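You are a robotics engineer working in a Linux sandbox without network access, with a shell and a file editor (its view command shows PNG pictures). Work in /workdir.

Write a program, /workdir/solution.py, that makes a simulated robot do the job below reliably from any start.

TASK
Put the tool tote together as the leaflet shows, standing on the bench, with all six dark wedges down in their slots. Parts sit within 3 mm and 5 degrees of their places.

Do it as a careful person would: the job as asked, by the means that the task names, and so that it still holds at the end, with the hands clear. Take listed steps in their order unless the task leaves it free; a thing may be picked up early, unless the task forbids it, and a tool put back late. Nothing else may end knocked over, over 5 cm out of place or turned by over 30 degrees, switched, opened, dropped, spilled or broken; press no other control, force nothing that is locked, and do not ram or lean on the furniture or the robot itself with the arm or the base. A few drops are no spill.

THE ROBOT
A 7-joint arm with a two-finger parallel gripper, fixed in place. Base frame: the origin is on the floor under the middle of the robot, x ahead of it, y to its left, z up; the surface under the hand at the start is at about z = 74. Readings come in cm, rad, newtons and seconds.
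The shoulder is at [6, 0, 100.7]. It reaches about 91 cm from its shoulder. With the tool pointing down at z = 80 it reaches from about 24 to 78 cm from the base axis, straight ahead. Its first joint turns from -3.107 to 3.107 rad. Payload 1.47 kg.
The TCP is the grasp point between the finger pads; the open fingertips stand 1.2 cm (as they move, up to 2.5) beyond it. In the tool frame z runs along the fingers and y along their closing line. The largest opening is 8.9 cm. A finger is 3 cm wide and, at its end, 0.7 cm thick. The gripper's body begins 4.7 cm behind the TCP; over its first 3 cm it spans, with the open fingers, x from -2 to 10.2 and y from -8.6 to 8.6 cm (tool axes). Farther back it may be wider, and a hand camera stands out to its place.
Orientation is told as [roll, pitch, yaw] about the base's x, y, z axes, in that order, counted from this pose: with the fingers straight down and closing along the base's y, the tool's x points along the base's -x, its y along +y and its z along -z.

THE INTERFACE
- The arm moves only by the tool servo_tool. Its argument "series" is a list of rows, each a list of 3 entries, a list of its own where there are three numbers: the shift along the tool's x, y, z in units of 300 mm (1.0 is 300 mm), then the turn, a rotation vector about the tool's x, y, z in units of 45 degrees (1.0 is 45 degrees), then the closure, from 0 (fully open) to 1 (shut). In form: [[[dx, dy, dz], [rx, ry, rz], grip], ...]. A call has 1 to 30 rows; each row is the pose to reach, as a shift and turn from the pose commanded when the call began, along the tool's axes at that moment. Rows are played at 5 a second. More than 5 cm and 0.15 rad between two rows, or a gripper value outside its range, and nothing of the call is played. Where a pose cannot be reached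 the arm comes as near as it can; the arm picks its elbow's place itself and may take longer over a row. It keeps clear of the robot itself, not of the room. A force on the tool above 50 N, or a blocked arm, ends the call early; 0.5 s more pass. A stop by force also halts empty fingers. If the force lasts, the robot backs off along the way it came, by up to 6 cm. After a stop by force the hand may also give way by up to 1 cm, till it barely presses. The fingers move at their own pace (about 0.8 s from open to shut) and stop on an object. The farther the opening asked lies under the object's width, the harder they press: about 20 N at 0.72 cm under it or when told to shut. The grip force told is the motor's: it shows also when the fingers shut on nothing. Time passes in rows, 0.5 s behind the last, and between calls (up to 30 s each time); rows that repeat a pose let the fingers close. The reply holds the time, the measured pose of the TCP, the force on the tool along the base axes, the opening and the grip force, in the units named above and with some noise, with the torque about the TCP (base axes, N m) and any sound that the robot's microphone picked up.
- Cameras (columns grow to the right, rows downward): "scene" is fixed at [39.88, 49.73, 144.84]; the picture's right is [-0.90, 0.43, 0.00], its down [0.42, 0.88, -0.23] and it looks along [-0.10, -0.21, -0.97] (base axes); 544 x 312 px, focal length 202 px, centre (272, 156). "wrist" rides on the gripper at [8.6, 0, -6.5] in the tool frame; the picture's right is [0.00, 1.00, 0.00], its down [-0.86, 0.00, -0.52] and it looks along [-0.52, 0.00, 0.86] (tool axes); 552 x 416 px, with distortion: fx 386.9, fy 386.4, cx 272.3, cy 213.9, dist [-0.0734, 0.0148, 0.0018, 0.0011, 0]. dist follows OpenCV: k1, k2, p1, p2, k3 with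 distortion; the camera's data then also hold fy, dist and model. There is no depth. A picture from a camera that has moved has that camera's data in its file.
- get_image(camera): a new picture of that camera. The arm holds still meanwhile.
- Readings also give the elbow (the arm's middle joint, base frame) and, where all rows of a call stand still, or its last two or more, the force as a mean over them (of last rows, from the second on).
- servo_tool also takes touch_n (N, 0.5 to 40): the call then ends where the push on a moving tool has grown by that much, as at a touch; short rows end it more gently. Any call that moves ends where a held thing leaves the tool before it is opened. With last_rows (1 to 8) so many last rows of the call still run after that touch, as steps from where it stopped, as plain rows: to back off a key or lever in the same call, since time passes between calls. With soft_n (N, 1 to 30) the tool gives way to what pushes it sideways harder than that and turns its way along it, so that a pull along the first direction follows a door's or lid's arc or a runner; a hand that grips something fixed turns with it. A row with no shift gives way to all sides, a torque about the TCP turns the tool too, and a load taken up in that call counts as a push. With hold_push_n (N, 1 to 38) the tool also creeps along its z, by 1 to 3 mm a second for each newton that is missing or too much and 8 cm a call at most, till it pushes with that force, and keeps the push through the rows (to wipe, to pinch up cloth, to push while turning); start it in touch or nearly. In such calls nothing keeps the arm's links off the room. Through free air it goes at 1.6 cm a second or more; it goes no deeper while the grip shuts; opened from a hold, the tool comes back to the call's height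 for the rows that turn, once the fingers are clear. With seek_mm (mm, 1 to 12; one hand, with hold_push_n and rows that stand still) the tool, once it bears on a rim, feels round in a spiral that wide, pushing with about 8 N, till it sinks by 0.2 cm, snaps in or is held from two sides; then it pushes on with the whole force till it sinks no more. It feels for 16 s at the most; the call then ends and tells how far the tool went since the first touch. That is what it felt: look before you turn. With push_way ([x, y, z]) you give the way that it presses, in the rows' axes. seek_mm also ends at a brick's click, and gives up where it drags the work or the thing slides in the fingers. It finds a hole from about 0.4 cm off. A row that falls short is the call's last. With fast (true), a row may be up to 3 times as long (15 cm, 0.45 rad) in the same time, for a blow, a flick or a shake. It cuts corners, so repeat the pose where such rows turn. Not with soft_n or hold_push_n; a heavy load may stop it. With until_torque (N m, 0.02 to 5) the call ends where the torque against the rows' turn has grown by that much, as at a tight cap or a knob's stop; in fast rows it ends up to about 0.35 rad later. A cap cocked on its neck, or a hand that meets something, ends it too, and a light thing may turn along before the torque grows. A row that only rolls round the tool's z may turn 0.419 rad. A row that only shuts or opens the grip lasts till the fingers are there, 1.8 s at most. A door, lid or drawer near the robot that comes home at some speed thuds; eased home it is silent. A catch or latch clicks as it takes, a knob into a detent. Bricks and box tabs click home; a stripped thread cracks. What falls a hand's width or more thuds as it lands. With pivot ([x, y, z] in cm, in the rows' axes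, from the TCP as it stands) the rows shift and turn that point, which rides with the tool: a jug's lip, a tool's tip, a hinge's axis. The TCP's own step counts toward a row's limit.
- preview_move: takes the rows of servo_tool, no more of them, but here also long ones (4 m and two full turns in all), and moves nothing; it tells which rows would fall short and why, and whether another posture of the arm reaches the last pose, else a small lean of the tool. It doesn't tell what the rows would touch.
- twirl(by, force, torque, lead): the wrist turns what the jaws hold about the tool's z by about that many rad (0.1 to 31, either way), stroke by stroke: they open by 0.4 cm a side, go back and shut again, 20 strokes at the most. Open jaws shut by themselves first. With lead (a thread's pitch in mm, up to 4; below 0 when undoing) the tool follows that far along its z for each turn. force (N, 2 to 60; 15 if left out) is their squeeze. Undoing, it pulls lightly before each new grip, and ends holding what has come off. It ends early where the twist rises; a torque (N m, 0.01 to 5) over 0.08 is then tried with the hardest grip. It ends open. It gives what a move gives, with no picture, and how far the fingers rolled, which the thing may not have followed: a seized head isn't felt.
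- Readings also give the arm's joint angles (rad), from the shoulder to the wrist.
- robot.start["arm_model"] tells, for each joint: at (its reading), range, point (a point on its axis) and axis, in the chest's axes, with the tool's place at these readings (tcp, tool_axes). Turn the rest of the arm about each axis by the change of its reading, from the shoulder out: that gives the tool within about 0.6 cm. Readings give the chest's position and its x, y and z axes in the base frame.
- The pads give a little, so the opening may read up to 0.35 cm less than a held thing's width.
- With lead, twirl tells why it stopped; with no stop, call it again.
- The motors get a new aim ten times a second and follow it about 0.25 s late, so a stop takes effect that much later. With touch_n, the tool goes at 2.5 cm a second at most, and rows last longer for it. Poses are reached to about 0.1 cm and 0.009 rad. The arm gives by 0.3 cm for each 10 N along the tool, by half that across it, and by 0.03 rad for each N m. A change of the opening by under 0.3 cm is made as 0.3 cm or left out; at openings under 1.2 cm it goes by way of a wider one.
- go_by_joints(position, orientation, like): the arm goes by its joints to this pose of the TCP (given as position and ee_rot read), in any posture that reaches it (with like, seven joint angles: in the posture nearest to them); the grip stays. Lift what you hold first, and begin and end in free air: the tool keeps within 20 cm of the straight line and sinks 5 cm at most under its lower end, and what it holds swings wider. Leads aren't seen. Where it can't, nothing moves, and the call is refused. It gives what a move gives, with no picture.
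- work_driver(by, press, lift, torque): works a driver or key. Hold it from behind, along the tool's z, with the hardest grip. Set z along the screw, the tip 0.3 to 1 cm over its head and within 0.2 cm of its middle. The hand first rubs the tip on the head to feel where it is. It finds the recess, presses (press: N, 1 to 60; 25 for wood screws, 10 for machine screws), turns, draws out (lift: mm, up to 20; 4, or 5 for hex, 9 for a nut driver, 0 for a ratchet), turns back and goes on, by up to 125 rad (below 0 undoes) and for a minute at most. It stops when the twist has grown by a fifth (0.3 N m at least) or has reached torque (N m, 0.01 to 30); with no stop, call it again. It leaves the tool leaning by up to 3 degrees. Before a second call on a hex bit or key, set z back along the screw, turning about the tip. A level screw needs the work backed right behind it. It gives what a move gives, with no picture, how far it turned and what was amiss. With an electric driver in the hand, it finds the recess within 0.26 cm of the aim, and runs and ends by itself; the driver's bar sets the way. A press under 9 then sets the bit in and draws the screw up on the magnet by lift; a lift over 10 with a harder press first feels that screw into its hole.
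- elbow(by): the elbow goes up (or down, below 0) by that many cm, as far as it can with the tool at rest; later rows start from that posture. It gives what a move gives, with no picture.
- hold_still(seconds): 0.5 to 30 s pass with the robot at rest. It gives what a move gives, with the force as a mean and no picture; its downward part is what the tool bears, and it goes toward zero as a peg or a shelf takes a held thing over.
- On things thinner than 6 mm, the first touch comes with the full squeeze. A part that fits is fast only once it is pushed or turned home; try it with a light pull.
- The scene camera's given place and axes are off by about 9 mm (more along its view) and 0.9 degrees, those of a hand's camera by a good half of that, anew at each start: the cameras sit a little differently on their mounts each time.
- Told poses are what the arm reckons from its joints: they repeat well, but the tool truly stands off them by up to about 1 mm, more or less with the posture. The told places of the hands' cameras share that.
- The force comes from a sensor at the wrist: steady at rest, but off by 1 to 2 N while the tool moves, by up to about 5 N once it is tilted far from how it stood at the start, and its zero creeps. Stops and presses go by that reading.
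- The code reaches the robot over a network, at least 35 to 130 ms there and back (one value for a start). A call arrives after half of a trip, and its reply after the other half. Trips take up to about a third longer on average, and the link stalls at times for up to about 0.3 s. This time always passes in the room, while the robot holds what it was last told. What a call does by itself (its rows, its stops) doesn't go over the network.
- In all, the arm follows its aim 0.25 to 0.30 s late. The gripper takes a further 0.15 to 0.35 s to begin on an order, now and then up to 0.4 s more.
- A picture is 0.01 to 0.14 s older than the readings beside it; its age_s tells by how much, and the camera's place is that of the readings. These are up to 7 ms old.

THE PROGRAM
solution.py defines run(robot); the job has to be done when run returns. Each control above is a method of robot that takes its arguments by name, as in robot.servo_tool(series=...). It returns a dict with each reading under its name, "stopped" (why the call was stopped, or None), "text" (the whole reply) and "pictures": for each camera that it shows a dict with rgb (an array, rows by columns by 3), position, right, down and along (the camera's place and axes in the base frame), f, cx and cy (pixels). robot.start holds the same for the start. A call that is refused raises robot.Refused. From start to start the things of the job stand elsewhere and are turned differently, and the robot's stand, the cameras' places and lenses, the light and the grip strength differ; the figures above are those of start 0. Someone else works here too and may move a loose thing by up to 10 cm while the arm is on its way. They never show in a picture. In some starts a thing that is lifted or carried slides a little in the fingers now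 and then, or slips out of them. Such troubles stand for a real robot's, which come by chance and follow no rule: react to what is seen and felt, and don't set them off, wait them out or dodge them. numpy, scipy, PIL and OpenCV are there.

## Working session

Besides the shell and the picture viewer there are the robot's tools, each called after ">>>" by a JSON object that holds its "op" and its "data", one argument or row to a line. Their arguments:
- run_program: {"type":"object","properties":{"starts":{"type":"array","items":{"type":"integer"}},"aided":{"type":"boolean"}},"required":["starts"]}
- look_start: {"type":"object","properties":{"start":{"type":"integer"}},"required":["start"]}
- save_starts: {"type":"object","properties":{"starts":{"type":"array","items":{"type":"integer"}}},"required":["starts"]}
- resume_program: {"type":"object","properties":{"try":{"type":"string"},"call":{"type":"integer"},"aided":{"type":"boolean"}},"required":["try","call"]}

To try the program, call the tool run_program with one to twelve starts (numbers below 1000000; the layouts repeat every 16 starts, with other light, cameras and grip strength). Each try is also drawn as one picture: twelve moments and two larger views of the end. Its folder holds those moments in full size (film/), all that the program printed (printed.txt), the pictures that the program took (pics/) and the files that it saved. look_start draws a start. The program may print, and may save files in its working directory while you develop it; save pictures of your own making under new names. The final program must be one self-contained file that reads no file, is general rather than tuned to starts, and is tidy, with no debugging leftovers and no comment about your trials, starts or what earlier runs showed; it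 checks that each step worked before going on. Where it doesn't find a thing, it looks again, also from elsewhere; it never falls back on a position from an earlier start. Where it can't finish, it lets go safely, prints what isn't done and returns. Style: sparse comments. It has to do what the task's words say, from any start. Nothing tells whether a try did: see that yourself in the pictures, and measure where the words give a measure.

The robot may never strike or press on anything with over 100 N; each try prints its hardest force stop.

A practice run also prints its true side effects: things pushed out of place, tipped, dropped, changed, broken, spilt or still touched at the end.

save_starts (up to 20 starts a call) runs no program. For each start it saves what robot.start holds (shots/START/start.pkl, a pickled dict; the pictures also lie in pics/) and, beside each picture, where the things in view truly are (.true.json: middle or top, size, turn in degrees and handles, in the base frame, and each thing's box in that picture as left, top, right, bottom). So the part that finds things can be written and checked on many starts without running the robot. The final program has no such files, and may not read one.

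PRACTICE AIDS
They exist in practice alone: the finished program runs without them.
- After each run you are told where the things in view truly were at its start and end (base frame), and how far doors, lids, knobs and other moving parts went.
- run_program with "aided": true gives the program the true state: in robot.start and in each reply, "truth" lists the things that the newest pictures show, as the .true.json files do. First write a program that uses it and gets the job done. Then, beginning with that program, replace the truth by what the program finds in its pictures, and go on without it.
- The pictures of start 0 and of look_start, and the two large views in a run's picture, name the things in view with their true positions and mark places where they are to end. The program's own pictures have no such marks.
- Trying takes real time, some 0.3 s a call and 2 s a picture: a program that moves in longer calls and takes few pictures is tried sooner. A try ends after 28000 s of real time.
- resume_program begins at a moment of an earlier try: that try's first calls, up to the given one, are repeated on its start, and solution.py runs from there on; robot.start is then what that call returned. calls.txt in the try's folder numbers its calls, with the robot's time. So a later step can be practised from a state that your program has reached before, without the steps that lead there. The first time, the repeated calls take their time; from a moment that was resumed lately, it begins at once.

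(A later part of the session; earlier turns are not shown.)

```bash
cd /workdir && cat src/10_geom.py
```

```text
"""Assembles the tool tote: ends, four wedges, sides, dividers, handle bar, two wedges.

Lengths are in cm and angles in rad. A pose is a 4x4 matrix in the base frame.
"""
import itertools

import cv2
import numpy as np
from scipy.spatial import ConvexHull
from scipy.spatial.transform import Rotation

# ---------------------------------------------------------------- geometry

X, Y, Z = np.eye(3)


def pose(R=np.eye(3), t=(0, 0, 0)):
    T = np.eye(4)
    T[:3, :3], T[:3, 3] = R, t
    return T


def shift(*t):
    return pose(t=t if len(t) == 3 else t[0])


def spin(w):
    return pose(cv2.Rodrigues(np.array(w, float))[0])


def spin_about(point, w):
    return shift(point) @ spin(w) @ shift(-np.asarray(point))


def inv(T):
    return pose(T[:3, :3].T, -T[:3, :3].T @ T[:3, 3])


def carry(T, points):
    return np.asarray(points) @ T[:3, :3].T + T[:3, 3]


def rotvec(T):
    return Rotation.from_matrix(T[:3, :3]).as_rotvec()


def norm(v):
    return np.linalg.norm(v, axis=-1)


def unit(v):
    return v / np.maximum(norm(v), 1e-9)[..., None]


def wrap(angle):
    return (angle + np.pi) % (2 * np.pi) - np.pi


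def heading(v):
    return np.arctan2(v[1], v[0])


def blend(A, B, k):
    D = inv(A) @ B
    return A @ shift(D[:3, 3] * k) @ spin(rotvec(D) * k)


def line(A, B, step=1.0, turn=0.1):
    """Poses from A (left out) to B."""
    D = inv(A) @ B
    n = int(max(norm(D[:3, 3]) / step, norm(rotvec(D)) / turn, 1) + 0.999)
    return [blend(A, B, k / n) for k in range(1, n + 1)]


def box(x0, x1, y0, y1, z0, z1, z1_far=None):
    z2 = z1 if z1_far is None else z1_far
    return np.array([[x0, y0, z0], [x1, y0, z0], [x1, y1, z0], [x0, y1, z0],
                     [x0, y0, z1], [x1, y0, z1], [x1, y1, z2], [x0, y1, z2]], float)


def mirrored(blocks, axis):
    return blocks + [b * (1 - 2 * axis) for b in blocks]


def planes(blocks):
    a, b, c = (blocks[:, i] for i in ([0, 4, 0, 1, 2, 3], [1, 5, 1, 2, 3, 0], [2, 6, 5, 6, 7, 4]))
    normals = unit(np.cross(b - a, c - a))
    normals *= np.sign(((a - blocks.mean(1)[:, None]) * normals).sum(2))[..., None]
    return normals, (normals * a).sum(2)


def hidden(normals, offsets, points, eye):
    """Which points have one of these convex blocks between themselves and the eye."""
    flat = normals.reshape(-1, 3).T
    rate = ((eye - points) @ flat).reshape(len(points), -1, 6)
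    rate[np.abs(rate) < 1e-9] = 1e-9
    t = (offsets - (points @ flat).reshape(rate.shape)) / rate
    return (np.where(rate < 0, t, 0).max(2).clip(0) < np.where(rate > 0, t, 1).min(2).clip(None, 1)).any(1)


class Shape:
    """A solid made of convex blocks, with points along its edges and over its skin."""

    def __init__(self, name, tone, blocks, twins=(), rests=(), spacing=0.3):
        self.name, self.tone, self.blocks = name, tone, np.array(blocks)
        self.normals, self.offsets = planes(self.blocks)
        corners = self.blocks.reshape(-1, 3)
        self.hull = corners[ConvexHull(corners).vertices]
        self.low, self.high = corners.min(0), corners.max(0)
        self.middle, self.radius = (self.low + self.high) / 2, norm(self.high - self.low) / 2
        self.twins = [np.eye(4)] + [spin_about(self.middle, np.pi * axis) for axis in twins]
        self.rests = [self.set_down(spin(w)) for w in [(0, 0, 0), *rests]]
        self.trace_edges(spacing)
        self.cover_skin(max(0.7, spacing))

    def set_down(self, T):
        x, y, _ = carry(T, self.middle)
        return shift(-x, -y, -carry(T, self.hull)[:, 2].min()) @ T

    def inside(self, points):
        depth = (points @ self.normals.reshape(-1, 3).T).reshape(*points.shape[:-1], -1, 6)
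        return (depth < self.offsets + 1e-6).all(-1).any(-1)

    def trace_edges(self, spacing):
        angles = (np.arange(24) + 0.37) * np.pi / 12
        pairs = [(i, (i + 1) % 4) for i in range(4)]
        pairs += [(i + 4, j + 4) for i, j in pairs] + [(i, i + 4) for i in range(4)]
        rows = []
        for block, (i, j) in itertools.product(self.blocks, pairs):
            length = norm(block[j] - block[i])
            if length < 0.2:
                continue
            n = max(1, int(length / spacing))
            along = (block[j] - block[i]) / length
            points = block[i] + np.outer((np.arange(n) + 0.5) / n * length, along)
            u = unit(np.cross(along, [0.3, 0.5, 0.8]))
            ring = np.outer(np.cos(angles), u) + np.outer(np.sin(angles), np.cross(along, u))
            for point, solid in zip(points, self.inside(points[:, None] + 0.01 * ring)):
                if solid.sum() not in (0, 12, 24):
                    rows.append([*point, *along, *unit(ring[~solid].mean(0)), np.cos(solid.mean() * np.pi)])
        rows = np.array(rows)
        keys = np.c_[rows[:, :3] * 1.3 / spacing, np.abs(rows[:, 3:6]) * 5].round()
        rows = rows[np.unique(keys, axis=0, return_index=True)[1]]
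        self.along, self.outward, self.sharpness = rows[:, 3:6], rows[:, 6:9], rows[:, 9]
        self.edges = rows[:, :3] - 0.025 * self.outward * (self.sharpness > 0)[:, None]  # edges are eased

    def cover_skin(self, spacing):
        points = []
        for b in self.blocks:
            counts = [int(norm(b[i] - b[0]) / spacing) + 2 for i in (1, 3, 4)]
            u, v, w = (g.reshape(-1, 1) for g in np.meshgrid(*(np.linspace(0, 1, n) for n in counts)))
            low, high = ((b[k] * (1 - u) + b[k + 1] * u) * (1 - v) + (b[k + 3] * (1 - u) + b[k + 2] * u) * v
                         for k in (0, 4))
            points.append((low * (1 - w) + high * w)[(np.c_[u, v, w] % 1 == 0).any(1)])
        points = np.concatenate(points)
        self.skin = points[np.unique((points * 4).round(), axis=0, return_index=True)[1]]


def slotted_tip(x0, y, half, z0, z1):
    near, far, slot = 11.445, 12.725, 0.64
    return [box(x0, near, y - half, y + half, z0, z1), box(far, 14, y - half, y + half, z0, z1),
            box(near, far, y - half, y - slot, z0, z1), box(near, far, y + slot, y + half, z0, z1)]


def end_blocks():
    def roof(y):
        return 16.4 - (y - 2.6) * 7.2 / 4.3

    return [box(-1.7, 1.7, -6.9, 6.9, 0, 1.2), box(-0.7, 0.7, -6.9, 6.9, 1.2, 2.56),
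            box(-0.7, 0.7, -1.26, 1.26, 2.56, 4.04), box(-0.7, 0.7, -2.6, 2.6, 4.04, 13.36),
            box(-0.7, 0.7, -2.6, 2.6, 15.04, 16.4), box(-0.7, -0.65, -1.24, 1.24, 13.36, 15.04),
            *mirrored([box(-0.7, 0.7, 1.24, 2.6, 13.36, 15.04), box(-0.7, 0.7, 3.94, 4.96, 2.56, 4.04),
                       box(-0.7, 0.7, 2.6, 4.96, 4.04, 16.4, roof(4.96)),
                       box(-0.7, 0.2, 4.96, 6.24, 2.56, roof(4.96), roof(6.24)),
                       box(-0.7, 0.7, 6.24, 6.9, 2.56, roof(6.24), 9.2)], Y)]


def wedge_blocks():
    tip = np.r_[box(-0.4, 0.4, -0.4, 0.4, 0, 1)[:4], box(-0.6, 0.6, -0.6, 0.6, 0, 0.6)[4:]]
    return [box(-0.6, 0.6, -1.2, 1.2, 2.2, 4.2), box(-0.6, 0.6, -0.6, 0.6, 0.6, 2.2), tip]


def stand_blocks():
    cuts = [-16.2] + [(i - 2.5) * 5.6 + d for i in range(6) for d in (-0.67, 0.67)] + [16.2]
    return mirrored([box(-16.2, 16.2, 0.67, 1.8, 0, 2.8)], Y) + [
        box(a, b, -0.67, 0.67, 0, 2.8) for a, b in zip(cuts[::2], cuts[1::2])]


QUARTER = np.pi / 2
BOTTOM = Shape('bottom', 'beech', [box(-10, 10, -4.95, 4.95, 2.6, 4)] + mirrored(
    [box(5.2, 8, -4.95, 4.95, 0, 2.6)] + mirrored(slotted_tip(10, 2.6, 1.3, 2.6, 4), Y), X), [Z])
END = Shape('end', 'cherry', end_blocks(), [], [Y * (QUARTER + 0.066), -Y * (QUARTER + 0.066)])
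SIDE = Shape('side', 'cherry', [box(-10.45, 10.45, -0.6, 0.2, 0, 5.4), box(-2.76, 2.76, 0.2, 0.6, 0, 5.4)]
             + mirrored([box(4.04, 10.45, 0.2, 0.6, 0, 5.4)], X), [Y], [X * QUARTER, -X * QUARTER, Y * QUARTER])
DIVIDER = Shape('divider', 'pine', [box(-5.35, 5.35, -0.6, 0.6, 0, 4)], [X, Y, Z], [X * QUARTER, Y * QUARTER])
HANDLE = Shape('handle bar', 'pine', mirrored(slotted_tip(0, 0, 1.2, 0, 1.6), X), [X, Y, Z], [X * QUARTER])
WEDGE = Shape('wedge', 'walnut', wedge_blocks(), [Z], [Y * QUARTER, X * QUARTER, X * np.pi], 0.2)
STAND = Shape('key stand', 'deal', stand_blocks(), [Z], spacing=0.5)
LEAFLET = Shape('leaflet', 'grey', [carry(shift(0, -9.65, 0) @ spin(-0.47 * X), box(-21, 21, 0, 0.1, 0.1, 29.7))],
                spacing=1.2)


class Thing:
    def __init__(self, shape, T):
        self.shape, self.T = shape, T
        self.seat = None

    @property
    def middle(self):
        return carry(self.T, self.shape.middle)

    @property
    def skin(self):
        return carry(self.T, self.shape.skin)
```

```bash
cd /workdir && cat src/20_vision.py
```

```text
# ---------------------------------------------------------------- vision

CAMERA = pose(Rotation.from_matrix([[0, -0.8558, -0.5172], [1, 0, 0], [0, -0.5172, 0.8558]]).as_matrix(),
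              (8.63, 0, -6.41))
# Mean and spread of log(R/G), log(G/B) and log(G), counted from the bench's colour.
TONES = {
    'bench': [((0, 0, 0), (.02, .022, .2)), ((.02, .03, -.55), (.025, .035, .3))],
    'grey': [((-.035, -.12, -.2), (.04, .05, .8))],
    'beech': [((.14, .165, .1), (.025, .03, .2)), ((.2, .27, -.7), (.05, .08, .5))],
    'cherry': [((.35, .3, -.65), (.06, .08, .5))],
    'pine': [((.03, .07, .27), (.02, .025, .15)), ((.09, .17, -.4), (.035, .05, .3))],
    'walnut': [((.23, .14, -1.15), (.05, .08, .3))],
    'deal': [((.08, .19, .15), (.025, .035, .2)), ((.16, .34, -.6), (.05, .08, .4))],
}
ON_BENCH = np.array([3, 3, 0.02, 0.0005, 0.0005, 0.5])


def tip_reach(opening):
    return np.interp(opening, [0, 1.2, 2.7, 4.5, 6.7, 8.9], [2.45, 2.42, 2.36, 2.2, 1.8, 1.2])


def finger_blocks(opening, margin=0.0):
    y, tip, m = opening / 2, tip_reach(opening), margin
    return np.array(mirrored([box(-1.5 - m, 1.5 + m, y - m / 3, y + 0.75 + m, tip - 1.9, tip + m),
                              box(-1.5 - m, 1.5 + m, y - m / 3, y + 1.35 + m, -4.7, tip - 1.8 + m)], Y))


def sample(image, uv):
    flat = np.asarray(uv, np.float32).reshape(-1, 2)
    pad = -len(flat) % 512
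    grid = np.r_[flat, np.zeros((pad, 2), np.float32)].reshape(-1, 512, 2)
    out = cv2.remap(image, grid, None, cv2.INTER_LINEAR, borderMode=cv2.BORDER_REPLICATE)
    return out.reshape(-1, *image.shape[2:])[:len(flat)].reshape(*uv.shape[:-1], *image.shape[2:])


def tone_shares(colour):
    like = {}
    for tone, modes in TONES.items():
        like[tone] = sum((1 + (((colour - np.float32(mean)) / np.float32(spread)) ** 2).sum(-1) / 4) ** -4
                         / np.float32(np.prod(spread) ** 0.5) for mean, spread in modes)
    ground = like['bench'] + like['grey']
    rivals = 0.15 * (sum(like.values()) - ground)
    return {tone: l / (l + 0.01 + rivals + (ground - l if tone in ('bench', 'grey') else ground - 0.15 * l))
            for tone, l in like.items()}


class Camera:
    """What is learnt about a camera: how it sits on its mount and how it shows the bench."""

    def __init__(self):
        self.offset, self.bench = np.eye(4), None


class View:
    def __init__(self, picture, camera, opening=None):
        self.camera, self.opening = camera, opening
        axes = np.c_[picture['right'], picture['down'], picture['along']]
        self.told = pose(Rotation.from_matrix(axes).as_matrix(), picture['position'])
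        self.tool = self.told @ inv(CAMERA)
        self.focal = np.array([picture['f'], picture.get('fy', picture['f'])])
        self.centre = np.array([picture['cx'], picture['cy']]) - 0.5
        self.dist = picture.get('dist', np.zeros(5))
        rgb = np.asarray(picture['rgb'], np.float32)
        self.size = np.array(rgb.shape[1::-1])
        self.image = cv2.GaussianBlur(rgb, (0, 0), 0.6)
        log = np.log(cv2.GaussianBlur(rgb, (0, 0), 1.0) + 4)
        self.colour = np.dstack([log[..., 0] - log[..., 1], log[..., 1] - log[..., 2], log[..., 1]])
        self.shares = None

    @property
    def T(self):
        return self.told @ self.camera.offset

    def tone(self, name):
        if self.shares is None:
            colour = self.colour - self.camera.bench
            plain = (np.abs(colour) < [0.025, 0.03, 0.7]).all(2)
            if plain.mean() > 0.1:
                colour[..., 2] -= np.clip(np.percentile(colour[plain, 2], 60), -0.3, 0.3)
            self.shares = tone_shares(colour)
        return self.shares[name]

    def project(self, points):
        c = carry(inv(self.T), points)
        depth = np.maximum(c[..., 2], 1)
        x, y = c[..., 0] / depth, c[..., 1] / depth
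        k1, k2, p1, p2, k3 = self.dist
        r2 = np.minimum(x * x + y * y, 2)
        gain = 1 + r2 * (k1 + r2 * (k2 + r2 * k3))
        uv = np.stack([x * gain + 2 * p1 * x * y + p2 * (r2 + 2 * x * x),
                       y * gain + p1 * (r2 + 2 * y * y) + 2 * p2 * x * y], -1) * self.focal + self.centre
        return uv, (c[..., 2] > 3) & (uv > 4).all(-1) & (uv < self.size - 5).all(-1)

    def outline(self, blocks):
        mask = np.zeros(self.size[::-1], np.uint8)
        for block in blocks:
            if carry(inv(self.T), block)[:, 2].max() > 3:
                cv2.fillConvexPoly(mask, cv2.convexHull(self.project(block)[0].round().astype(np.int32)), 1)
        return mask

    def fingers(self):
        return [] if self.opening is None else carry(self.tool, finger_blocks(self.opening, 0.15))

    def visible(self, shape, T, others):
        """Indices of the edge points that this picture can show."""
        eye = self.T[:3, 3]
        index = np.nonzero(self.project(carry(T, shape.edges))[1])[0]
        lifted = shape.edges + 0.05 * shape.outward
        if len(index):
            index = index[~hidden(shape.normals, shape.offsets, lifted[index], carry(inv(T), eye))]
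        if len(index) and self.opening is not None:
            index = index[~hidden(*planes(self.fingers()), carry(T, lifted[index]), eye)]
        ray = carry(T, shape.middle) - eye
        for other in others:
            k = np.clip((other.middle - eye) @ ray / (ray @ ray), 0, 1)
            if len(index) and norm(eye + k * ray - other.middle) < other.shape.radius + k * shape.radius + 1:
                back = inv(other.T)
                index = index[~hidden(other.shape.normals, other.shape.offsets,
                                      carry(back @ T, lifted[index]), carry(back, eye))]
        return index

    def match(self, shape, T, index, span):
        """Seeks each edge point across its edge: offset (px), weight, slope (px per cm), support, rim."""
        points, along, outward = carry(T, shape.edges[index]), *(
            v[index] @ T[:3, :3].T for v in (shape.along, shape.outward))
        rays = points - self.T[:3, 3]
        across = unit(np.cross(rays, along))
        across *= np.where((across * outward).sum(1) < 0, -1, 1)[:, None]
        rim = np.abs((unit(np.cross(across, along)) * outward).sum(1)) < shape.sharpness[index]
        uv, framed = self.project(points)
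        tangent = unit(self.project(points + 0.02 * along)[0] - uv)
        normal = tangent[:, ::-1] * [1, -1]
        gain = ((self.project(points + 0.02 * across)[0] - uv) * normal).sum(1) / 0.02
        normal *= np.sign(gain)[:, None]
        steps = np.arange(-span - 2.5, span + 2.6, 0.5)
        spots = uv[:, None] + normal[:, None] * steps[:, None]
        profile = sum(sample(self.image, spots + k * tangent[:, None]) for k in (-1.5, 0, 1.5)) / 3
        slope = norm(profile[:, 5:-3] - profile[:, 3:-5]) / np.sqrt(profile[:, 4:-4].mean(2) / 120 + 0.1)
        tone = sample(self.tone(shape.tone), spots)
        inner, outer, steps = tone[:, :-8], tone[:, 8:], steps[4:-4]
        fitting = np.where(rim[:, None], (0.15 + 0.85 * inner) * (1 - 0.6 * outer),
                           0.15 + 0.85 * np.minimum(inner, outer))
        merit = slope / (slope + 15) * fitting * np.exp(-0.5 * (steps / (0.6 * span)) ** 2)
        merit = merit[:, 1:-1] * ((slope[:, 1:-1] > slope[:, :-2]) & (slope[:, 1:-1] >= slope[:, 2:]))
        i, j = np.arange(len(index)), merit.argmax(1) + 1
        a, b, c = slope[i, j - 1], slope[i, j], slope[i, j + 1]
        found = framed & (merit.max(1) > 0)
        offset = np.where(found, steps[j] + 0.25 * (a - c) / np.minimum(a - 2 * b + c, -1e-6), span)
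        weight = found * np.clip(b / 20, 0, 1) ** 2 * np.clip(fitting[i, j] * 2.5, 0, 1)
        support = found * np.clip((b - 3) / 7, 0, 1) * np.exp(-0.5 * (offset / 0.9) ** 2)
        support *= np.clip(0.2 + 2 * inner[i, j], 0, 1)
        return offset, weight / (1 + (offset / (0.3 * span)) ** 2) ** 2, across * np.abs(gain)[:, None], support, rim


class Fit:
    """Draws a shape's edges onto those in some pictures.

    spread holds what is known beforehand: three shifts and three turns, about the axes of the pose `about`.
    """

    def __init__(self, shape, T, views, others, spread=ON_BENCH, about=None, spans=(6, 5, 4, 3, 2, 2), start=None):
        about = shift(T[:3, 3]) if about is None else about
        back, self.T, stiffness = inv(about), T if start is None else start, np.diag(np.asarray(spread, float) ** -2)
        for step, span in enumerate(spans):
            if step in (0, len(spans) - 2):
                seen = [(v, i) for v in views for i in [v.visible(shape, self.T, others)] if len(i) > 3]
            moved = back @ self.T @ inv(T) @ about
            H, g = stiffness.copy(), -stiffness @ np.r_[moved[:3, 3], rotvec(moved)]
            support, rims = [np.zeros(0)], [np.zeros(0, bool)]
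            for view, index in seen:
                offset, weight, slope, good, rim = view.match(shape, self.T, index, span)
                slope = slope @ about[:3, :3]
                J = np.c_[slope, np.cross(carry(back @ self.T, shape.edges[index]), slope)]
                H += J.T @ (J * weight[:, None])
                g += J.T @ (weight * offset)
                support.append(good)
                rims.append(rim)
            change = np.linalg.solve(H, g)
            self.T = about @ shift(change[:3]) @ spin(change[3:]) @ back @ self.T
        support, rims = np.concatenate(support), np.concatenate(rims)
        self.count, self.total = rims.sum(), support.sum()
        self.score = support[rims].sum() / (self.count + 3)
        self.doubt = np.sqrt(np.diag(np.linalg.inv(H)))


def calibrate(camera, things, views, spans):
    """Fits the camera's offset together with the things' places. Returns how far the bench's height moved."""
    rise = 0.0
    for span in spans:
        n = 7 + 3 * len(things)
        H, g = np.diag(np.r_[[4.0] * 3, [1e4] * 3, 4.0, np.ones(n - 7)]), np.zeros(n)
        for view, (k, thing) in itertools.product(views, enumerate(things)):
            index = view.visible(thing.shape, thing.T, [t for t in things if t is not thing])
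            if len(index) < 10:
                continue
            offset, weight, slope, _, _ = view.match(thing.shape, thing.T, index, span)
            points = carry(thing.T, thing.shape.edges[index])
            local = slope @ view.T[:3, :3]
            J = np.zeros((len(index), n))
            J[:, :7] = np.c_[-local, -np.cross(carry(inv(view.T), points), local), slope[:, 2]]
            J[:, 7 + 3 * k:10 + 3 * k] = np.c_[slope[:, :2], np.cross(points - thing.T[:3, 3], slope)[:, 2]]
            H += J.T @ (J * weight[:, None])
            g += J.T @ (weight * offset)
        change = np.linalg.solve(H, g)
        camera.offset = camera.offset @ shift(change[:3]) @ spin(change[3:6])
        for thing, (x, y, turn) in zip(things, change[7:].reshape(-1, 3)):
            thing.T = shift(x, y, change[6]) @ spin_about(thing.T[:3, 3], turn * Z) @ thing.T
        rise += change[6]
    return rise


def floor_grid(low, high, cell):
    return np.stack(np.meshgrid(*(np.arange(a, b, cell) for a, b in zip(low, high))), -1)


def at_height(grid, z):
    return np.concatenate([grid, np.full((*grid.shape[:-1], 1), z)], -1)


def template_peaks(shape, rest, evidence, grid, count):
    """Places on the grid where slices of the resting shape agree with evidence(height)."""
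    cell = grid[0, 1, 0] - grid[0, 0, 0]
    hull = carry(rest, shape.hull)
    top, reach = hull[:, 2].max(), norm(hull[:, :2]).max()
    half = int((reach + 1.5) / cell) + 1
    patch = floor_grid([-half * cell] * 2, [(half + 0.5) * cell] * 2, cell / 2)[:4 * half + 1, :4 * half + 1]
    layers = []
    for z in [top - 0.1] + ([0.55 * top, 0.2 * top] if top > 3 else []):
        solid = shape.inside(carry(inv(rest), at_height(patch, z))).astype(np.float32)
        if shape is LEAFLET or not solid.any():
            solid = np.max([shape.inside(carry(inv(rest), at_height(patch, z + d)))
                            for d in np.arange(-1.2, 0.1, 0.1)], 0).astype(np.float32)
        ring = cv2.dilate(solid, np.ones((2 * int(2 / cell) + 1,) * 2)) - cv2.dilate(solid, np.ones((3, 3)))
        kernel = solid / solid.sum() - (0.3 if layers else 0.7) * ring / ring.sum()
        layers.append((kernel * (0.5 if layers else 1), evidence(z)))
    halves = any(np.allclose((rest @ twin @ inv(rest))[:3, :3], spin(np.pi * Z)[:3, :3], atol=0.01)
                 for twin in shape.twins) or (shape is not LEAFLET and top > 5)
    turns = np.arange(0, np.pi if halves else 2 * np.pi, min(0.26, 1.0 / reach))
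    best, best_turn = np.full(grid.shape[:2], -9, np.float32), np.zeros(grid.shape[:2])
    for turn in turns:
        warp = cv2.getRotationMatrix2D((2 * half, 2 * half), -np.degrees(turn), 1)
        score = 0
        for kernel, layer in layers:
            turned = cv2.blur(cv2.warpAffine(kernel, warp, kernel.shape), (3, 3))[::2, ::2] * 4
            score = score + cv2.filter2D(layer, -1, turned, borderType=cv2.BORDER_CONSTANT)
        best_turn[score > best] = turn
        best = np.maximum(best, score)
    best /= (len(layers) + 1) / 2
    peaks = []
    for _ in range(count):
        cell_index = np.unravel_index(best.argmax(), best.shape)
        peaks.append((best[cell_index], shift(*grid[cell_index], 0) @ spin(best_turn[cell_index] * Z) @ rest))
        best[norm(grid - grid[cell_index]) < max(1.5, 0.3 * reach)] = -9
    return peaks


def evidence_for(shape, views, others, grid, level):
    """How far the pictures agree that the shape's colour is at some height over the grid."""
    maps = []
    for view in views:
        free = 1 - view.outline(view.fingers()).astype(np.float32)
        for other in others:
            covered = cv2.dilate(view.outline(carry(other.T, other.shape.blocks)), np.ones((5, 5)))
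            free *= 1 - covered * (1 if other.shape is LEAFLET else np.minimum(1, 3 * view.tone(other.shape.tone)))
        maps.append(np.dstack([free * view.tone(shape.tone), free]))

    def evidence(z):
        total = 0
        for view, both in zip(views, maps):
            uv, framed = view.project(at_height(grid, level + z))
            total = total + sample(both, uv) * framed[..., None]
        return (total[..., 0] / (total[..., 1] + 0.4)).astype(np.float32)

    return evidence


def turned_round(shape, T):
    return spin_about(carry(T, shape.middle), np.pi * Z) @ T


def best_facing(shape, fit, views, others):
    """Ends and sides look much the same both ways round: takes the way that shows more of their edges."""
    if shape not in (END, SIDE):
        return fit
    return max(fit, Fit(shape, turned_round(shape, fit.T), views, others, spans=(3, 2, 2)), key=lambda f: f.total)


def overlap(shape, T, other):
    return other.shape.inside(carry(inv(other.T) @ T, shape.skin)).mean()


def search(shape, views, others, low, high, level, rests, count=4):
    """Fits of the shape where it may rest between the corners low and high, best first."""
    grid = floor_grid(low, high, 0.3 if shape is WEDGE else 1.0 if shape is LEAFLET else 0.4)
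    evidence = evidence_for(shape, views, others, grid, level)
    fits = []
    for rest in rests:
        for merit, T in template_peaks(shape, rest, evidence, grid, count):
            if merit > 0.12:
                T = shift(0, 0, level) @ T
                fit = best_facing(shape, Fit(shape, T, views, others, spans=(8, 6, 5, 4, 3, 2, 2)), views, others)
                if fit.count > 20 and all(overlap(shape, fit.T, other) < 0.1 for other in others):
                    fits.append(fit)
    return sorted(fits, key=lambda f: -f.score)
```

```bash
cd /workdir && cat src/x_base.py; cat tmp/sheet.py; cat tmp/crop.py; cat tmp/fitgeo.py
```

```text
import numpy as np, cv2, pickle
from scipy.spatial.transform import Rotation as Rot
DOWN=np.diag([-1.,1.,-1.])
def rz(a): return Rot.from_euler('z',a).as_matrix()
def unit(v): v=np.asarray(v,float); return v/np.linalg.norm(v)
class Arm:
    def __init__(s,robot):
        s.r=robot; s.last=robot.start; s.p,s.R=s.meas(); s.g=0.0; s.n=0
    def meas(s):
        return np.array(s.last['position'],float), Rot.from_euler('xyz',s.last['ee_rot']).as_matrix()@DOWN
    def move(s,p,R=None,g=None,step=4.0,astep=0.13,**kw):
        p=np.asarray(p,float); R=s.R if R is None else R; g=s.g if g is None else g
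        while True:
            d=s.R.T@(p-s.p); w=Rot.from_matrix(s.R.T@R).as_rotvec()
            n=max(1,int(np.ceil(max(np.linalg.norm(d)/step,np.linalg.norm(w)/astep))))
            m=min(n,28)
            rows=[[list(d*k/n/30),list(w*k/n/(np.pi/4)),g] for k in range(1,m+1)]
            if m==n: rows+= [rows[-1]]*2
            s.last=s.r.servo_tool(series=rows,**kw); s.g=g
            s.p=s.p+s.R@d*m/n; s.R=s.R@Rot.from_rotvec(w*m/n).as_matrix()
            pm,Rm=s.meas()
            if s.last['stopped'] or np.linalg.norm(pm-s.p)>0.6:
                print('SHORT',s.last['text']); s.p,s.R=pm,Rm; return False
            if m==n: return True
    def shot(s,name,cam='wrist'):
        o=s.r.get_image(camera=cam); pic=o['pictures'][cam]
        pickle.dump({k:v for k,v in o.items()},open(f'{name}.pkl','wb'))
        return pic
CAMP=np.array([8.6,0,-6.5]); CAMR=np.array([[0,1,0],[-0.8555,0,-0.5179],[-0.5179,0,0.8555]]).T
def view(cpos,target,az=None):
    a=unit(np.array(target,float)-cpos)
    h=a if az is None else np.array([np.cos(az),np.sin(az),0])
    r=unit(np.cross([0,0,1],h)); r=unit(r-a*(r@a)); d=np.cross(a,r)
    R=Rot.from_matrix(np.c_[r,d,a]@CAMR.T).as_matrix()
    return np.array(cpos)-R@CAMP,R
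class Kin:
    def __init__(s,start):
        m=start['arm_model']; s.q0=np.array(m['at']); s.lim=np.array(m['range'])
        C=np.array(start['chest axes']).T; o=np.array(start['chest position'])
        s.pt=np.array(m['point'])@C.T+o; ax=np.array(m['axis'])@C.T; s.ax=ax/np.linalg.norm(ax,axis=1)[:,None]
        s.tcp=C@np.array(m['tcp'])+o; s.R0=Rot.from_matrix(C@np.array(m['tool_axes']).T).as_matrix()
    def fk(s,q):
        R=np.eye(3); t=np.zeros(3); P=[];A=[]
        for i in range(7):
            P.append(R@s.pt[i]+t); A.append(R@s.ax[i])
            Q=cv2.Rodrigues(s.ax[i]*(q[i]-s.q0[i]))[0]
            t=t+R@(s.pt[i]-Q@s.pt[i]); R=R@Q
        return R@s.tcp+t,R@s.R0,np.array(P),np.array(A)
    def ik(s,p,R,q=None):
        if q is None:
            az=np.arctan2(p[1],p[0]-6); yaw=np.arctan2(-R[1,0],-R[0,0])
            q=np.array([az,0.3,0,1.3,0,1.0,(az-yaw+2*np.pi)%(2*np.pi)-np.pi])
        q=np.array(q,float)
        for it in range(60):
            t,Rt,P,A=s.fk(q); e=np.r_[p-t,30*cv2.Rodrigues(R@Rt.T)[0].ravel()]
            if np.linalg.norm(e)<0.01: break
            J=np.vstack([np.cross(A,t-P).T,30*A.T]); J[:,2]*=0.2
            d=J.T@np.linalg.solve(J@J.T+np.eye(6),e); d[2]*=0.2
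            q=np.clip(q+d*min(1,0.4/np.abs(d).max()),s.lim[:,0]+0.03,s.lim[:,1]-0.03)
        return q,np.linalg.norm(e)
def jump(A,K,p,R):
    q,e=K.ik(p,R)
    if e>0.1: print('no ik',np.round(p,1),q.round(2),e); return False
    try: A.last=A.r.go_by_joints(position=list(p),orientation=list(Rot.from_matrix(R@DOWN).as_euler('xyz')),like=list(q))
    except A.r.Refused as ex: print('refused',ex); return False
    A.p,A.R=A.meas(); print('jump',q.round(2),A.last['joint angles'],A.last['stopped'],A.last['clock']); return True
def go(A,K,p,R):
    q,e=K.ik(p,R)
    if e>0.1: print('no ik',np.round(p,1),q.round(2),e); return False
    q0=np.array(A.last['joint angles'])
    n=int(np.abs(q-q0).max()/0.8)+1
    for k in range(1,n+1):
        pp,RR,_,_=K.fk(q0+(q-q0)*k/n); A.move(pp,RR)
    print('go',q.round(2),A.last['joint angles']); return True
import sys,pickle,cv2,numpy as np
# usage: sheet.py rundir cols scale names...
d,cols,sc=sys.argv[1],int(sys.argv[2]),float(sys.argv[3]); ims=[]
for n in sys.argv[4:]:
    try: o=pickle.load(open(f'{d}/{n}.pkl','rb'))
    except Exception: continue
    im=cv2.resize(o['pictures']['wrist']['rgb'][::-1,::-1,::-1],None,fx=sc,fy=sc,interpolation=cv2.INTER_CUBIC); cv2.putText(im,n,(5,20),0,0.6,(0,255,255),1); ims.append(im)
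while len(ims)%cols: ims.append(ims[0]*0)
cv2.imwrite('tmp/v.png',np.vstack([np.hstack(ims[i:i+cols]) for i in range(0,len(ims),cols)]))
import sys,pickle,cv2,numpy as np
# crop.py rundir cols  name:x0:y0:x1:y1 (upright picture coords) ...
d,cols=sys.argv[1],int(sys.argv[2]); ims=[]; S=int(1500/cols)
for a in sys.argv[3:]:
    n,*b=a.split(':'); x0,y0,w=map(int,b)
    o=pickle.load(open(f'{d}/{n}.pkl','rb')); im=o['pictures']['wrist']['rgb'][::-1,::-1,::-1][y0:y0+w,x0:x0+w]
    im=(255*(im/255.)**0.65).astype(np.uint8)
    im=cv2.resize(im,(S,S),interpolation=cv2.INTER_CUBIC); cv2.putText(im,n,(5,20),0,0.6,(0,255,255),1); ims.append(im)
while len(ims)%cols: ims.append(ims[0]*0)
cv2.imwrite('tmp/v.png',np.vstack([np.hstack(ims[i:i+cols]) for i in range(0,len(ims),cols)]))
import numpy as np, cv2, pickle, glob, json, sys
from scipy.spatial.transform import Rotation as Rot
def rz(a): return Rot.from_euler('z',a).as_matrix()
def box(x0,x1,y0,y1,z0,z1,z2=None):
    z2=z1 if z2 is None else z2
    return np.array([[x0,y0,z0],[x1,y0,z0],[x1,y1,z0],[x0,y1,z0],[x0,y0,z1],[x1,y0,z1],[x1,y1,z2],[x0,y1,z2]],float)
def mir(ps,ax):
    m=np.ones(3); m[ax]=-1; return ps+[p*m for p in ps]
EDG=[(0,1),(1,2),(2,3),(3,0),(4,5),(5,6),(6,7),(7,4),(0,4),(1,5),(2,6),(3,7)]
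FAC=[(0,1,2),(4,5,6),(0,1,5),(1,2,6),(2,3,7),(3,0,4)]
P=dict(bl=10.05,bw=4.95,bz0=2.8,bz1=4.0,t0=1.25,t1=3.8,tl=14.0,hx0=11.65,hx1=13.0,hy0=1.85,hy1=3.2,fx0=5.3,fx1=7.7,fw=4.95,
 et=0.9,ew=6.9,eh=16.4,es=9.6,etop=2.4,ft=1.7,fh=1.1,m0=1.15,m1=3.9,mz0=2.7,mz1=4.1,g0=4.9,g1=6.3,gz=2.8,gd=0.6,pw=1.3,pz0=13.2,pz1=15.0,pd=1.5,
 sl=10.45,st=.6,sh=5.4,sg0=2.6,sg1=4.0,sgd=.5,dl=5.35,dt=.6,dh=4.0,
 al=14.,aw=1.2,ah=1.6,ax0=11.65,ax1=13.,ay=.68,wt=.6,ww=1.2,wh=4.2,wn=2.2,ws=.6,wc=.7,wtip=.4,kl=16.2,kw=1.8,kh=2.8,kp=5.4,ks=.7)
def build(P):
    g=type('g',(),P); M={}
    M['bottom']=[box(-g.bl,g.bl,-g.bw,g.bw,g.bz0,g.bz1)]+mir([box(g.fx0,g.fx1,-g.fw,g.fw,0,g.bz0)]+mir([box(g.bl,g.hx0,g.t0,g.t1,g.bz0,g.bz1),box(g.hx1,g.tl,g.t0,g.t1,g.bz0,g.bz1),box(g.hx0,g.hx1,g.t0,g.hy0,g.bz0,g.bz1),box(g.hx0,g.hx1,g.hy1,g.t1,g.bz0,g.bz1)],1),0)
    roof=lambda y:g.eh-(y-g.etop)*(g.eh-g.es)/(g.ew-g.etop); t=g.et
    M['end']=[box(-g.ft,g.ft,-g.ew,g.ew,0,g.fh),box(-t,t,-g.ew,g.ew,g.fh,g.mz0),box(-t,t,-g.m0,g.m0,g.mz0,g.mz1),box(-t,t,-g.etop,g.etop,g.mz1,g.pz0),box(-t,t,-g.etop,g.etop,g.pz1,g.eh),box(-t,t-g.pd,-g.pw,g.pw,g.pz0,g.pz1)]+mir([
      box(-t,t,g.pw,g.etop,g.pz0,g.pz1),box(-t,t,g.m1,g.g0,g.mz0,g.mz1),box(-t,t,g.etop,g.g0,g.mz1,g.eh,roof(g.g0)),box(-t,t-g.gd,g.g0,g.g1,g.mz0,roof(g.g0),roof(g.g1)),box(t-g.gd,t,g.g0,g.g1,g.mz0-.5,g.gz),box(-t,t,g.g1,g.ew,g.mz0,roof(g.g1),g.es)],1)
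    M['side']=[box(-g.sl,g.sl,-g.st,g.st-g.sgd,0,g.sh),box(-g.sg0,g.sg0,g.st-g.sgd,g.st,0,g.sh)]+mir([box(g.sg1,g.sl,g.st-g.sgd,g.st,0,g.sh)],0)
    M['divider']=[box(-g.dl,g.dl,-g.dt,g.dt,0,g.dh)]
    M['handle']=[box(-g.ax0,g.ax0,-g.aw,g.aw,0,g.ah)]+mir([box(g.ax1,g.al,-g.aw,g.aw,0,g.ah)]+mir([box(g.ax0,g.ax1,g.ay,g.aw,0,g.ah)],1),0)
    tip=box(-g.wt,g.wt,-g.ws,g.ws,0,g.wc); tip[:4]=box(-g.wtip,g.wtip,-g.wtip,g.wtip,0,1)[:4]
    M['wedge']=[box(-g.wt,g.wt,-g.ww,g.ww,g.wn,g.wh),box(-g.wt,g.wt,-g.ws,g.ws,g.wc,g.wn),tip]
    xs=[-g.kl]+[(i-2.5)*g.kp+s*g.ks for i in range(6) for s in(-1,1)]+[g.kl]
    M['stand']=mir([box(-g.kl,g.kl,g.ks,g.kw,0,g.kh)],1)+[box(xs[2*i],xs[2*i+1],-g.ks,g.ks,0,g.kh) for i in range(7)]
    return {k:np.array(v) for k,v in M.items()}
def planes(V):
    N=np.stack([np.cross(V[:,b]-V[:,a],V[:,c]-V[:,a]) for a,b,c in FAC],1); N/=np.linalg.norm(N,axis=2,keepdims=True)
    A=np.stack([V[:,a] for a,_,_ in FAC],1); N*=np.sign(((A-V.mean(1)[:,None])*N).sum(2))[...,None]
    return N,(N*A).sum(2)
def samples(V,sp=.25):
    N,D=planes(V); out=[]; an=(np.arange(24)+.37)*np.pi/12; seen=set()
    for i,v in enumerate(V):
        for a,b in EDG:
            L=np.linalg.norm(v[b]-v[a]); n=max(1,int(L/sp)); T=(v[b]-v[a])/L
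            u=np.cross(T,[.3,.5,.8]);u/=np.linalg.norm(u); c=np.outer(np.cos(an),u)+np.outer(np.sin(an),np.cross(T,u))
            for t in (np.arange(n)+.5)/n:
                if min(t,1-t)*L<.12: continue
                p=v[a]+(v[b]-v[a])*t; ins=((np.einsum('pfk,nk->npf',N,p+.01*c)-D)<1e-6).all(2).any(1); f=ins.sum()
                key=tuple(np.round(p/sp*1.3))+tuple(np.round(abs(T),1))
                if 0<f<24 and f!=12 and key not in seen:
                    seen.add(key); o=c[~ins].mean(0); out.append((i,a,b,t,*T,*(o/np.linalg.norm(o))))
    return np.array(out)
def pts(V,S): i,a,b=S[:,:3].T.astype(int); t=S[:,3:4]; return V[i,a]*(1-t)+V[i,b]*t
def hit(N,D,X,C):
    d=C-X; den=np.einsum('pfk,nk->npf',N,d); num=D-np.einsum('pfk,nk->npf',N,X); den[abs(den)<1e-9]=1e-9; t=num/den
    return (np.where(den<0,t,0).max(2).clip(0)<np.where(den>0,t,1).min(2)).any(1)
class View:
    def __init__(s,pic,name):
        s.name=name; s.rgb=pic['rgb']; s.R=Rot.from_matrix(np.c_[pic['right'],pic['down'],pic['along']]).as_matrix(); s.p=np.array(pic['position']); s.pic=pic
        s.im=cv2.GaussianBlur(s.rgb.astype(np.float32),(0,0),.6)
        dark=(cv2.GaussianBlur(s.rgb,(0,0),1.5).astype(int)); m=((dark.max(2)<62)&(dark[...,0]-dark[...,2]<13)).astype(np.uint8); m[:270]=0
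        s.mask=cv2.dilate(cv2.morphologyEx(m,cv2.MORPH_OPEN,np.ones((7,7))),np.ones((11,11)))>0
    def pose(s,h): return s.R@cv2.Rodrigues(h[3:6].copy())[0],s.p+s.R@h[:3]
    def proj(s,X,h,e=np.zeros(6),ki=np.zeros(4)):
        R,p=s.pose(h); c=(X-p-e[:3])@(cv2.Rodrigues(e[3:].copy())[0]@R); z=np.maximum(c[:,2],1); x,y=c[:,0]/z,c[:,1]/z; r2=np.minimum(x*x+y*y,2); k1,k2,p1,p2,k3=s.pic['dist']; k1=k1+ki[3]
        f=1+r2*(k1+r2*k2); xd=x*f+2*p1*x*y+p2*(r2+2*x*x); yd=y*f+p1*(r2+2*y*y)+2*p2*x*y
        return np.c_[s.pic['f']*(1+ki[0])*xd+s.pic['cx']+ki[1],s.pic['fy']*(1+ki[0])*yd+s.pic['cy']+ki[2]]
def search(v,uv,n,L):
    o=np.arange(-L-1,L+1.01,.5); t=np.c_[-n[:,1],n[:,0]]; pr=0
    for k in(-1.5,0,1.5):
        m=(uv[:,None]+n[:,None]*o[:,None]+k*t[:,None]).astype(np.float32); pr=pr+cv2.remap(v.im,m[...,0],m[...,1],cv2.INTER_LINEAR)/3
    g=np.linalg.norm(pr[:,2:]-pr[:,:-2],axis=2); o=o[1:-1]
    pk=(g[:,1:-1]>g[:,:-2])&(g[:,1:-1]>=g[:,2:]); sc=np.where(pk,g[:,1:-1]*np.exp(-.5*(o[1:-1]/(.6*L))**2),0); j=sc.argmax(1)+1; i=np.arange(len(j))
    a,b,c=g[i,j-1],g[i,j],g[i,j+1]; return o[j]+.25*(a-c)/np.minimum(a-2*b+c,-1e-6),np.where(sc.max(1)>0,b,0)
KIND={'tote bottom':'bottom','tote end':'end','grooved side':'side','tote divider':'divider','handle bar':'handle','tusk wedge':'wedge','key stand':'stand'}
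def load(run,start,skip):
    vs=[View(pickle.load(open(f,'rb'))['pictures']['wrist'],f.split('/')[-1][:-4]) for f in sorted(glob.glob(run+'/*.pkl')) if not f.split('/')[-1].startswith(skip)]
    ob=[[KIND[t['name']],np.array([*t['centre'][:2],np.radians(t['yaw'])])] for t in json.load(open(f'shots/{start}/pics/000_scene.true.json'))['things'] if t['name'] in KIND]
    return vs,ob
def fit(vs,ob,h,P,free,L,ki,E,freeE,freeK=False,z0=74.):
    M=build(P); S={k:samples(v) for k,v in M.items()}
    W=[M[k]@rz(q[2]).T+[q[0],q[1],z0] for k,q in ob]; N,D=planes(np.concatenate(W))
    names=list(free); dM=[build({**P,n:P[n]+1e-4}) for n in names]
    nv=6+3*len(ob)+len(names)+4+6*len(vs); H=np.zeros((nv,nv)); b=np.zeros(nv); oP=6+3*len(ob); oK=oP+len(names); oE=oK+4; st=[]; cnt=np.zeros(len(names))
    for iv,v in enumerate(vs):
        C=v.pose(h)[1]; v.dbg=[]; e=E[iv]
        for io,(k,q) in enumerate(ob):
            R=rz(q[2]); t=np.array([q[0],q[1],z0]); X0=pts(M[k],S[k]); X=X0@R.T+t; uv=v.proj(X,h,e,ki)
            ok=(uv>8).all(1)&(uv<[543,407]).all(1)&((X-C)@v.R[:,2]>5)&(np.linalg.norm(X-C,axis=1)<38)
            ok[ok]=~v.mask[uv[ok,1].astype(int),uv[ok,0].astype(int)]
            if ok.sum()<5: continue
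            ok[ok]=~hit(N,D,(X+.02*S[k][:,7:10]@R.T)[ok],C)
            if ok.sum()<5: continue
            s=S[k][ok]; X=X[ok]; uv=uv[ok]; T=v.proj(X+.05*s[:,4:7]@R.T,h,e,ki)-uv; T/=np.linalg.norm(T,axis=1)[:,None]; n=np.c_[T[:,1],-T[:,0]]
            r,g=search(v,uv,n,L); w=np.clip(g/25,0,1)**2/(1+(r/(L/4))**2)**2
            v.dbg.append((uv,uv+n*r[:,None],w)); st.append(np.c_[r,g])
            J=np.zeros((len(r),nv)); f=lambda u:((u-uv)*n).sum(1)/1e-4
            JX=np.stack([f(v.proj(X+1e-4*np.eye(3)[i],h,e,ki)) for i in range(3)],1)
            for i in range(6): J[:,i]=f(v.proj(X,h+1e-4*np.eye(6)[i],e,ki)); J[:,oE+6*iv+i]=f(v.proj(X,h,e+1e-4*np.eye(6)[i],ki))
            for i in range(4): J[:,oK+i]=f(v.proj(X,h,e,ki+1e-4*np.eye(4)[i]))
            J[:,6+3*io:8+3*io]=JX[:,:2]; J[:,8+3*io]=(JX*np.cross([0,0,1],X-t)).sum(1)
            for i,m in enumerate(dM): J[:,oP+i]=(JX*((pts(m[k],s)-X0[ok])@R.T)).sum(1)/1e-4
            H+=J.T@(J*w[:,None]); b+=J.T@(w*r)
    d=np.r_[np.ones(oP)*1,np.ones(len(names))*300,np.ones(4)*(1 if freeK else 1e12),np.tile([1/.03**2]*3+[1/.0005**2]*3,len(vs))*(10 if freeE else 1e6)]
    b[oE:]-=d[oE:]*E.ravel(); x=np.linalg.solve(H+np.diag(d),b)
    h+=x[:6]; ki+=x[oK:oE]; E+=x[oE:].reshape(-1,6)
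    for io,o in enumerate(ob): o[1]=o[1]+x[6+3*io:9+3*io]
    for i,n in enumerate(names): P[n]+=x[oP+i]
    st=np.concatenate(st); st=st[st[:,1]>15]; print(L,len(st),'med',np.median(abs(st[:,0])).round(3),h.round(4),ki.round(4),flush=True)
def draw(vs,names,fn,sc=2):
    ims=[]
    for v in vs:
        if v.name in names:
            im=cv2.resize(v.rgb[...,::-1],None,fx=sc,fy=sc,interpolation=cv2.INTER_CUBIC)
            for uv,_,w in v.dbg:
                for p,ww in zip(uv,w): cv2.circle(im,tuple(((p+.5)*sc-.5).round().astype(int)),1,(0,255,0) if ww>.2 else (255,0,0),-1)
            ims.append(im[::-1,::-1])
    cv2.imwrite(fn,np.vstack([np.hstack(ims[i:i+2]) for i in range(0,len(ims)-1,2)]))
if __name__=='__main__':
    vs,ob=load('runs/005_start9',9,('room','g')); h=np.zeros(6); ki=np.zeros(4); E=np.zeros((len(vs),6)); ob0=[o[1].copy() for o in ob]
    for L in (14,14,10,10,8,6): 
        fit(vs,ob,h,P,[],L,ki,E,False)
    draw(vs,['endR_3','endL_2','ten_0','bot_1'],'tmp/v.png',1.5)
    pickle.dump((h,ob),open('tmp/h9.pkl','wb'))
```

View /workdir/start0/pics/000_scene.png

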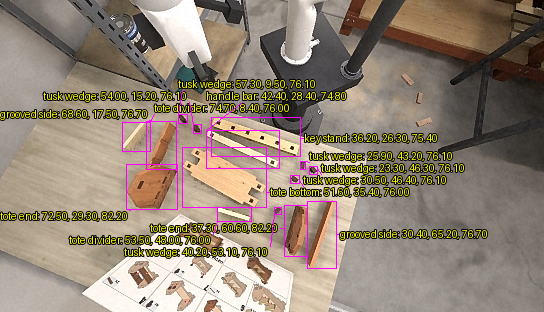

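```bash
cd /workdir && ls runs/*/ | head -150; cat shots/0/pics/000_scene.true.json | head -c 3500; ls start0/pics pics
```

```text
runs/002_start1/:
pics

runs/003_start14/:
all.pkl
calls.txt
film
film.png
l0.pkl
l1.pkl
l10.pkl
l11.pkl
l2.pkl
l3.pkl
l4.pkl
l5.pkl
l6.pkl
l7.pkl
l8.pkl
l9.pkl
pics
printed.txt
solution.py

runs/004_start14/:
bot_0.pkl
bot_1.pkl
bot_2.pkl
bot_3.pkl
bot_4.pkl
bot_5.pkl
bot_6.pkl
calls.txt
div_0.pkl
div_1.pkl
div_2.pkl
endA_0.pkl
endA_1.pkl
endA_2.pkl
endA_4.pkl
endA_6.pkl
endA_8.pkl
film
film.png
pics
printed.txt
sideA_0.pkl
sideA_1.pkl
solution.py
wedge_0.pkl
wedge_1.pkl
wedge_2.pkl
wedge_3.pkl
wedge_4.pkl

runs/005_start9/:
bot_0.pkl
bot_1.pkl
bot_2.pkl
bot_3.pkl
calls.txt
endL_0.pkl
endL_1.pkl
endL_2.pkl
endL_3.pkl
endL_4.pkl
endL_5.pkl
endR_0.pkl
endR_1.pkl
endR_2.pkl
endR_3.pkl
endR_4.pkl
endR_5.pkl
film
film.png
g0.25.pkl
g0.5.pkl
g0.7.pkl
g0.85.pkl
g0.pkl
g1.pkl
gs0.25.pkl
gs0.5.pkl
gs0.7.pkl
gs0.85.pkl
gs0.pkl
gs1.pkl
han_0.pkl
han_1.pkl
han_2.pkl
han_3.pkl
hen_0.pkl
hen_1.pkl
hen_2.pkl
pics
printed.txt
room_0.pkl
room_1.pkl
room_2.pkl
room_3.pkl
room_4.pkl
sideL_0.pkl
sideL_1.pkl
sideL_2.pkl
sideL_3.pkl
solution.py
ten_0.pkl
ten_1.pkl
ten_2.pkl
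ten_3.pkl
x_0.pkl

runs/006_start9/:
calls.txt
film
film.png
pics
printed.txt
s0.pkl
s1.pkl
s2.pkl
s3.pkl
solution.py

runs/007_start9/:
calls.txt
film
film.png
pics
printed.txt
solution.py

runs/008_start14/:
calls.txt
film
film.png
log.pkl
pics
printed.txt
solution.py
{"time_s": 0.0, "things": [{"name": "tote bottom", "centre": [51.6, 35.4, 76.0], "size": [28.0, 9.9, 4.0], "yaw": -54.0, "tilt": 0, "foot_top_z": [74.0, 78.0], "box": [182, 147, 266, 207]}, {"name": "tote end", "centre": [37.3, 60.6, 82.2], "size": [3.4, 13.8, 16.4], "yaw": -43.0, "tilt": 0, "foot_top_z": [74.0, 90.4], "box": [284, 205, 307, 256]}, {"name": "tote end", "centre": [72.5, 29.3, 82.2], "size": [3.4, 13.8, 16.4], "yaw": 135.0, "tilt": 0, "foot_top_z": [74.0, 90.4], "box": [126, 164, 177, 209]}, {"name": "grooved side", "centre": [30.4, 65.2, 76.7], "size": [20.9, 1.2, 5.4], "yaw": 42.0, "tilt": 0, "foot_top_z": [74.0, 79.4], "box": [307, 201, 336, 268]}, {"name": "grooved side", "centre": [68.6, 17.5, 76.7], "size": [20.9, 1.2, 5.4], "yaw": 48.0, "tilt": 0, "foot_top_z": [74.0, 79.4], "box": [146, 121, 176, 169]}, {"name": "tote divider", "centre": [53.5, 48.0, 76.0], "size": [10.7, 1.2, 4.0], "yaw": 138.0, "tilt": 0, "foot_top_z": [74.0, 78.0], "box": [217, 207, 251, 221]}, {"name": "tote divider", "centre": [74.7, 8.4, 76.0], "size": [10.7, 1.2, 4.0], "yaw": -147.0, "tilt": 0, "foot_top_z": [74.0, 78.0], "box": [122, 122, 150, 151]}, {"name": "handle bar", "centre": [42.4, 28.4, 74.8], "size": [28.0, 2.4, 1.6], "yaw": -50.0, "tilt": 0, "foot_top_z": [74.0, 75.6], "box": [206, 130, 279, 168]}, {"name": "tusk wedge", "centre": [40.2, 53.1, 76.1], "size": [1.2, 2.4, 4.2], "yaw": -76.0, "tilt": 0, "foot_top_z": [74.0, 78.2], "box": [274, 207, 281, 214]}, {"name": "tusk wedge", "centre": [23.3, 46.3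, 76.1], "size": [1.2, 2.4, 4.2], "yaw": 10.0, "tilt": 0, "foot_top_z": [74.0, 78.2], "box": [309, 166, 317, 174]}, {"name": "tusk wedge", "centre": [25.9, 43.2, 76.1], "size": [1.2, 2.4, 4.2], "yaw": -35.0, "tilt": 0, "foot_top_z": [74.0, 78.2], "box": [300, 161, 305, 169]}, {"name": "tusk wedge", "centre": [54.0, 15.2, 76.1], "size": [1.2, 2.4, 4.2], "yaw": 167.0, "tilt": 0, "foot_top_z": [74.0, 78.2], "box": [193, 124, 201, 133]}, {"name": "tusk wedge", "centre": [30.5, 46.4, 76.1], "size": [1.2, 2.4, 4.2], "yaw": -154.0, "tilt": 0, "foot_top_z": [74.0, 78.2], "box": [290, 175, 299, 183]}, {"name": "tusk wedge", "centre": [57.3, 9.5, 76.1], "size": [1.2, 2.4, 4.2], "yaw": 5.0, "tilt": 0, "foot_top_z": [74.0, 78.2], "box": [178, 114, 187, 123]}, {"name": "key stand", "centre": [36.2, 26.3, 75.4], "size": [32.4, 3.6, 2.8], "yaw": -45.0, "tilt": 0, "foot_top_z": [74.0, 76.8], "box": [211, 117, 300, 156]}]}pics:

start0/pics:
000_scene.json
000_scene.png
000_wrist.json
000_wrist.png
```

```bash
cd /workdir && python3 tmp/sheet.py runs/003_start14 2 1.6 l0 l1 l4 l7
```

```text
(no output)
```

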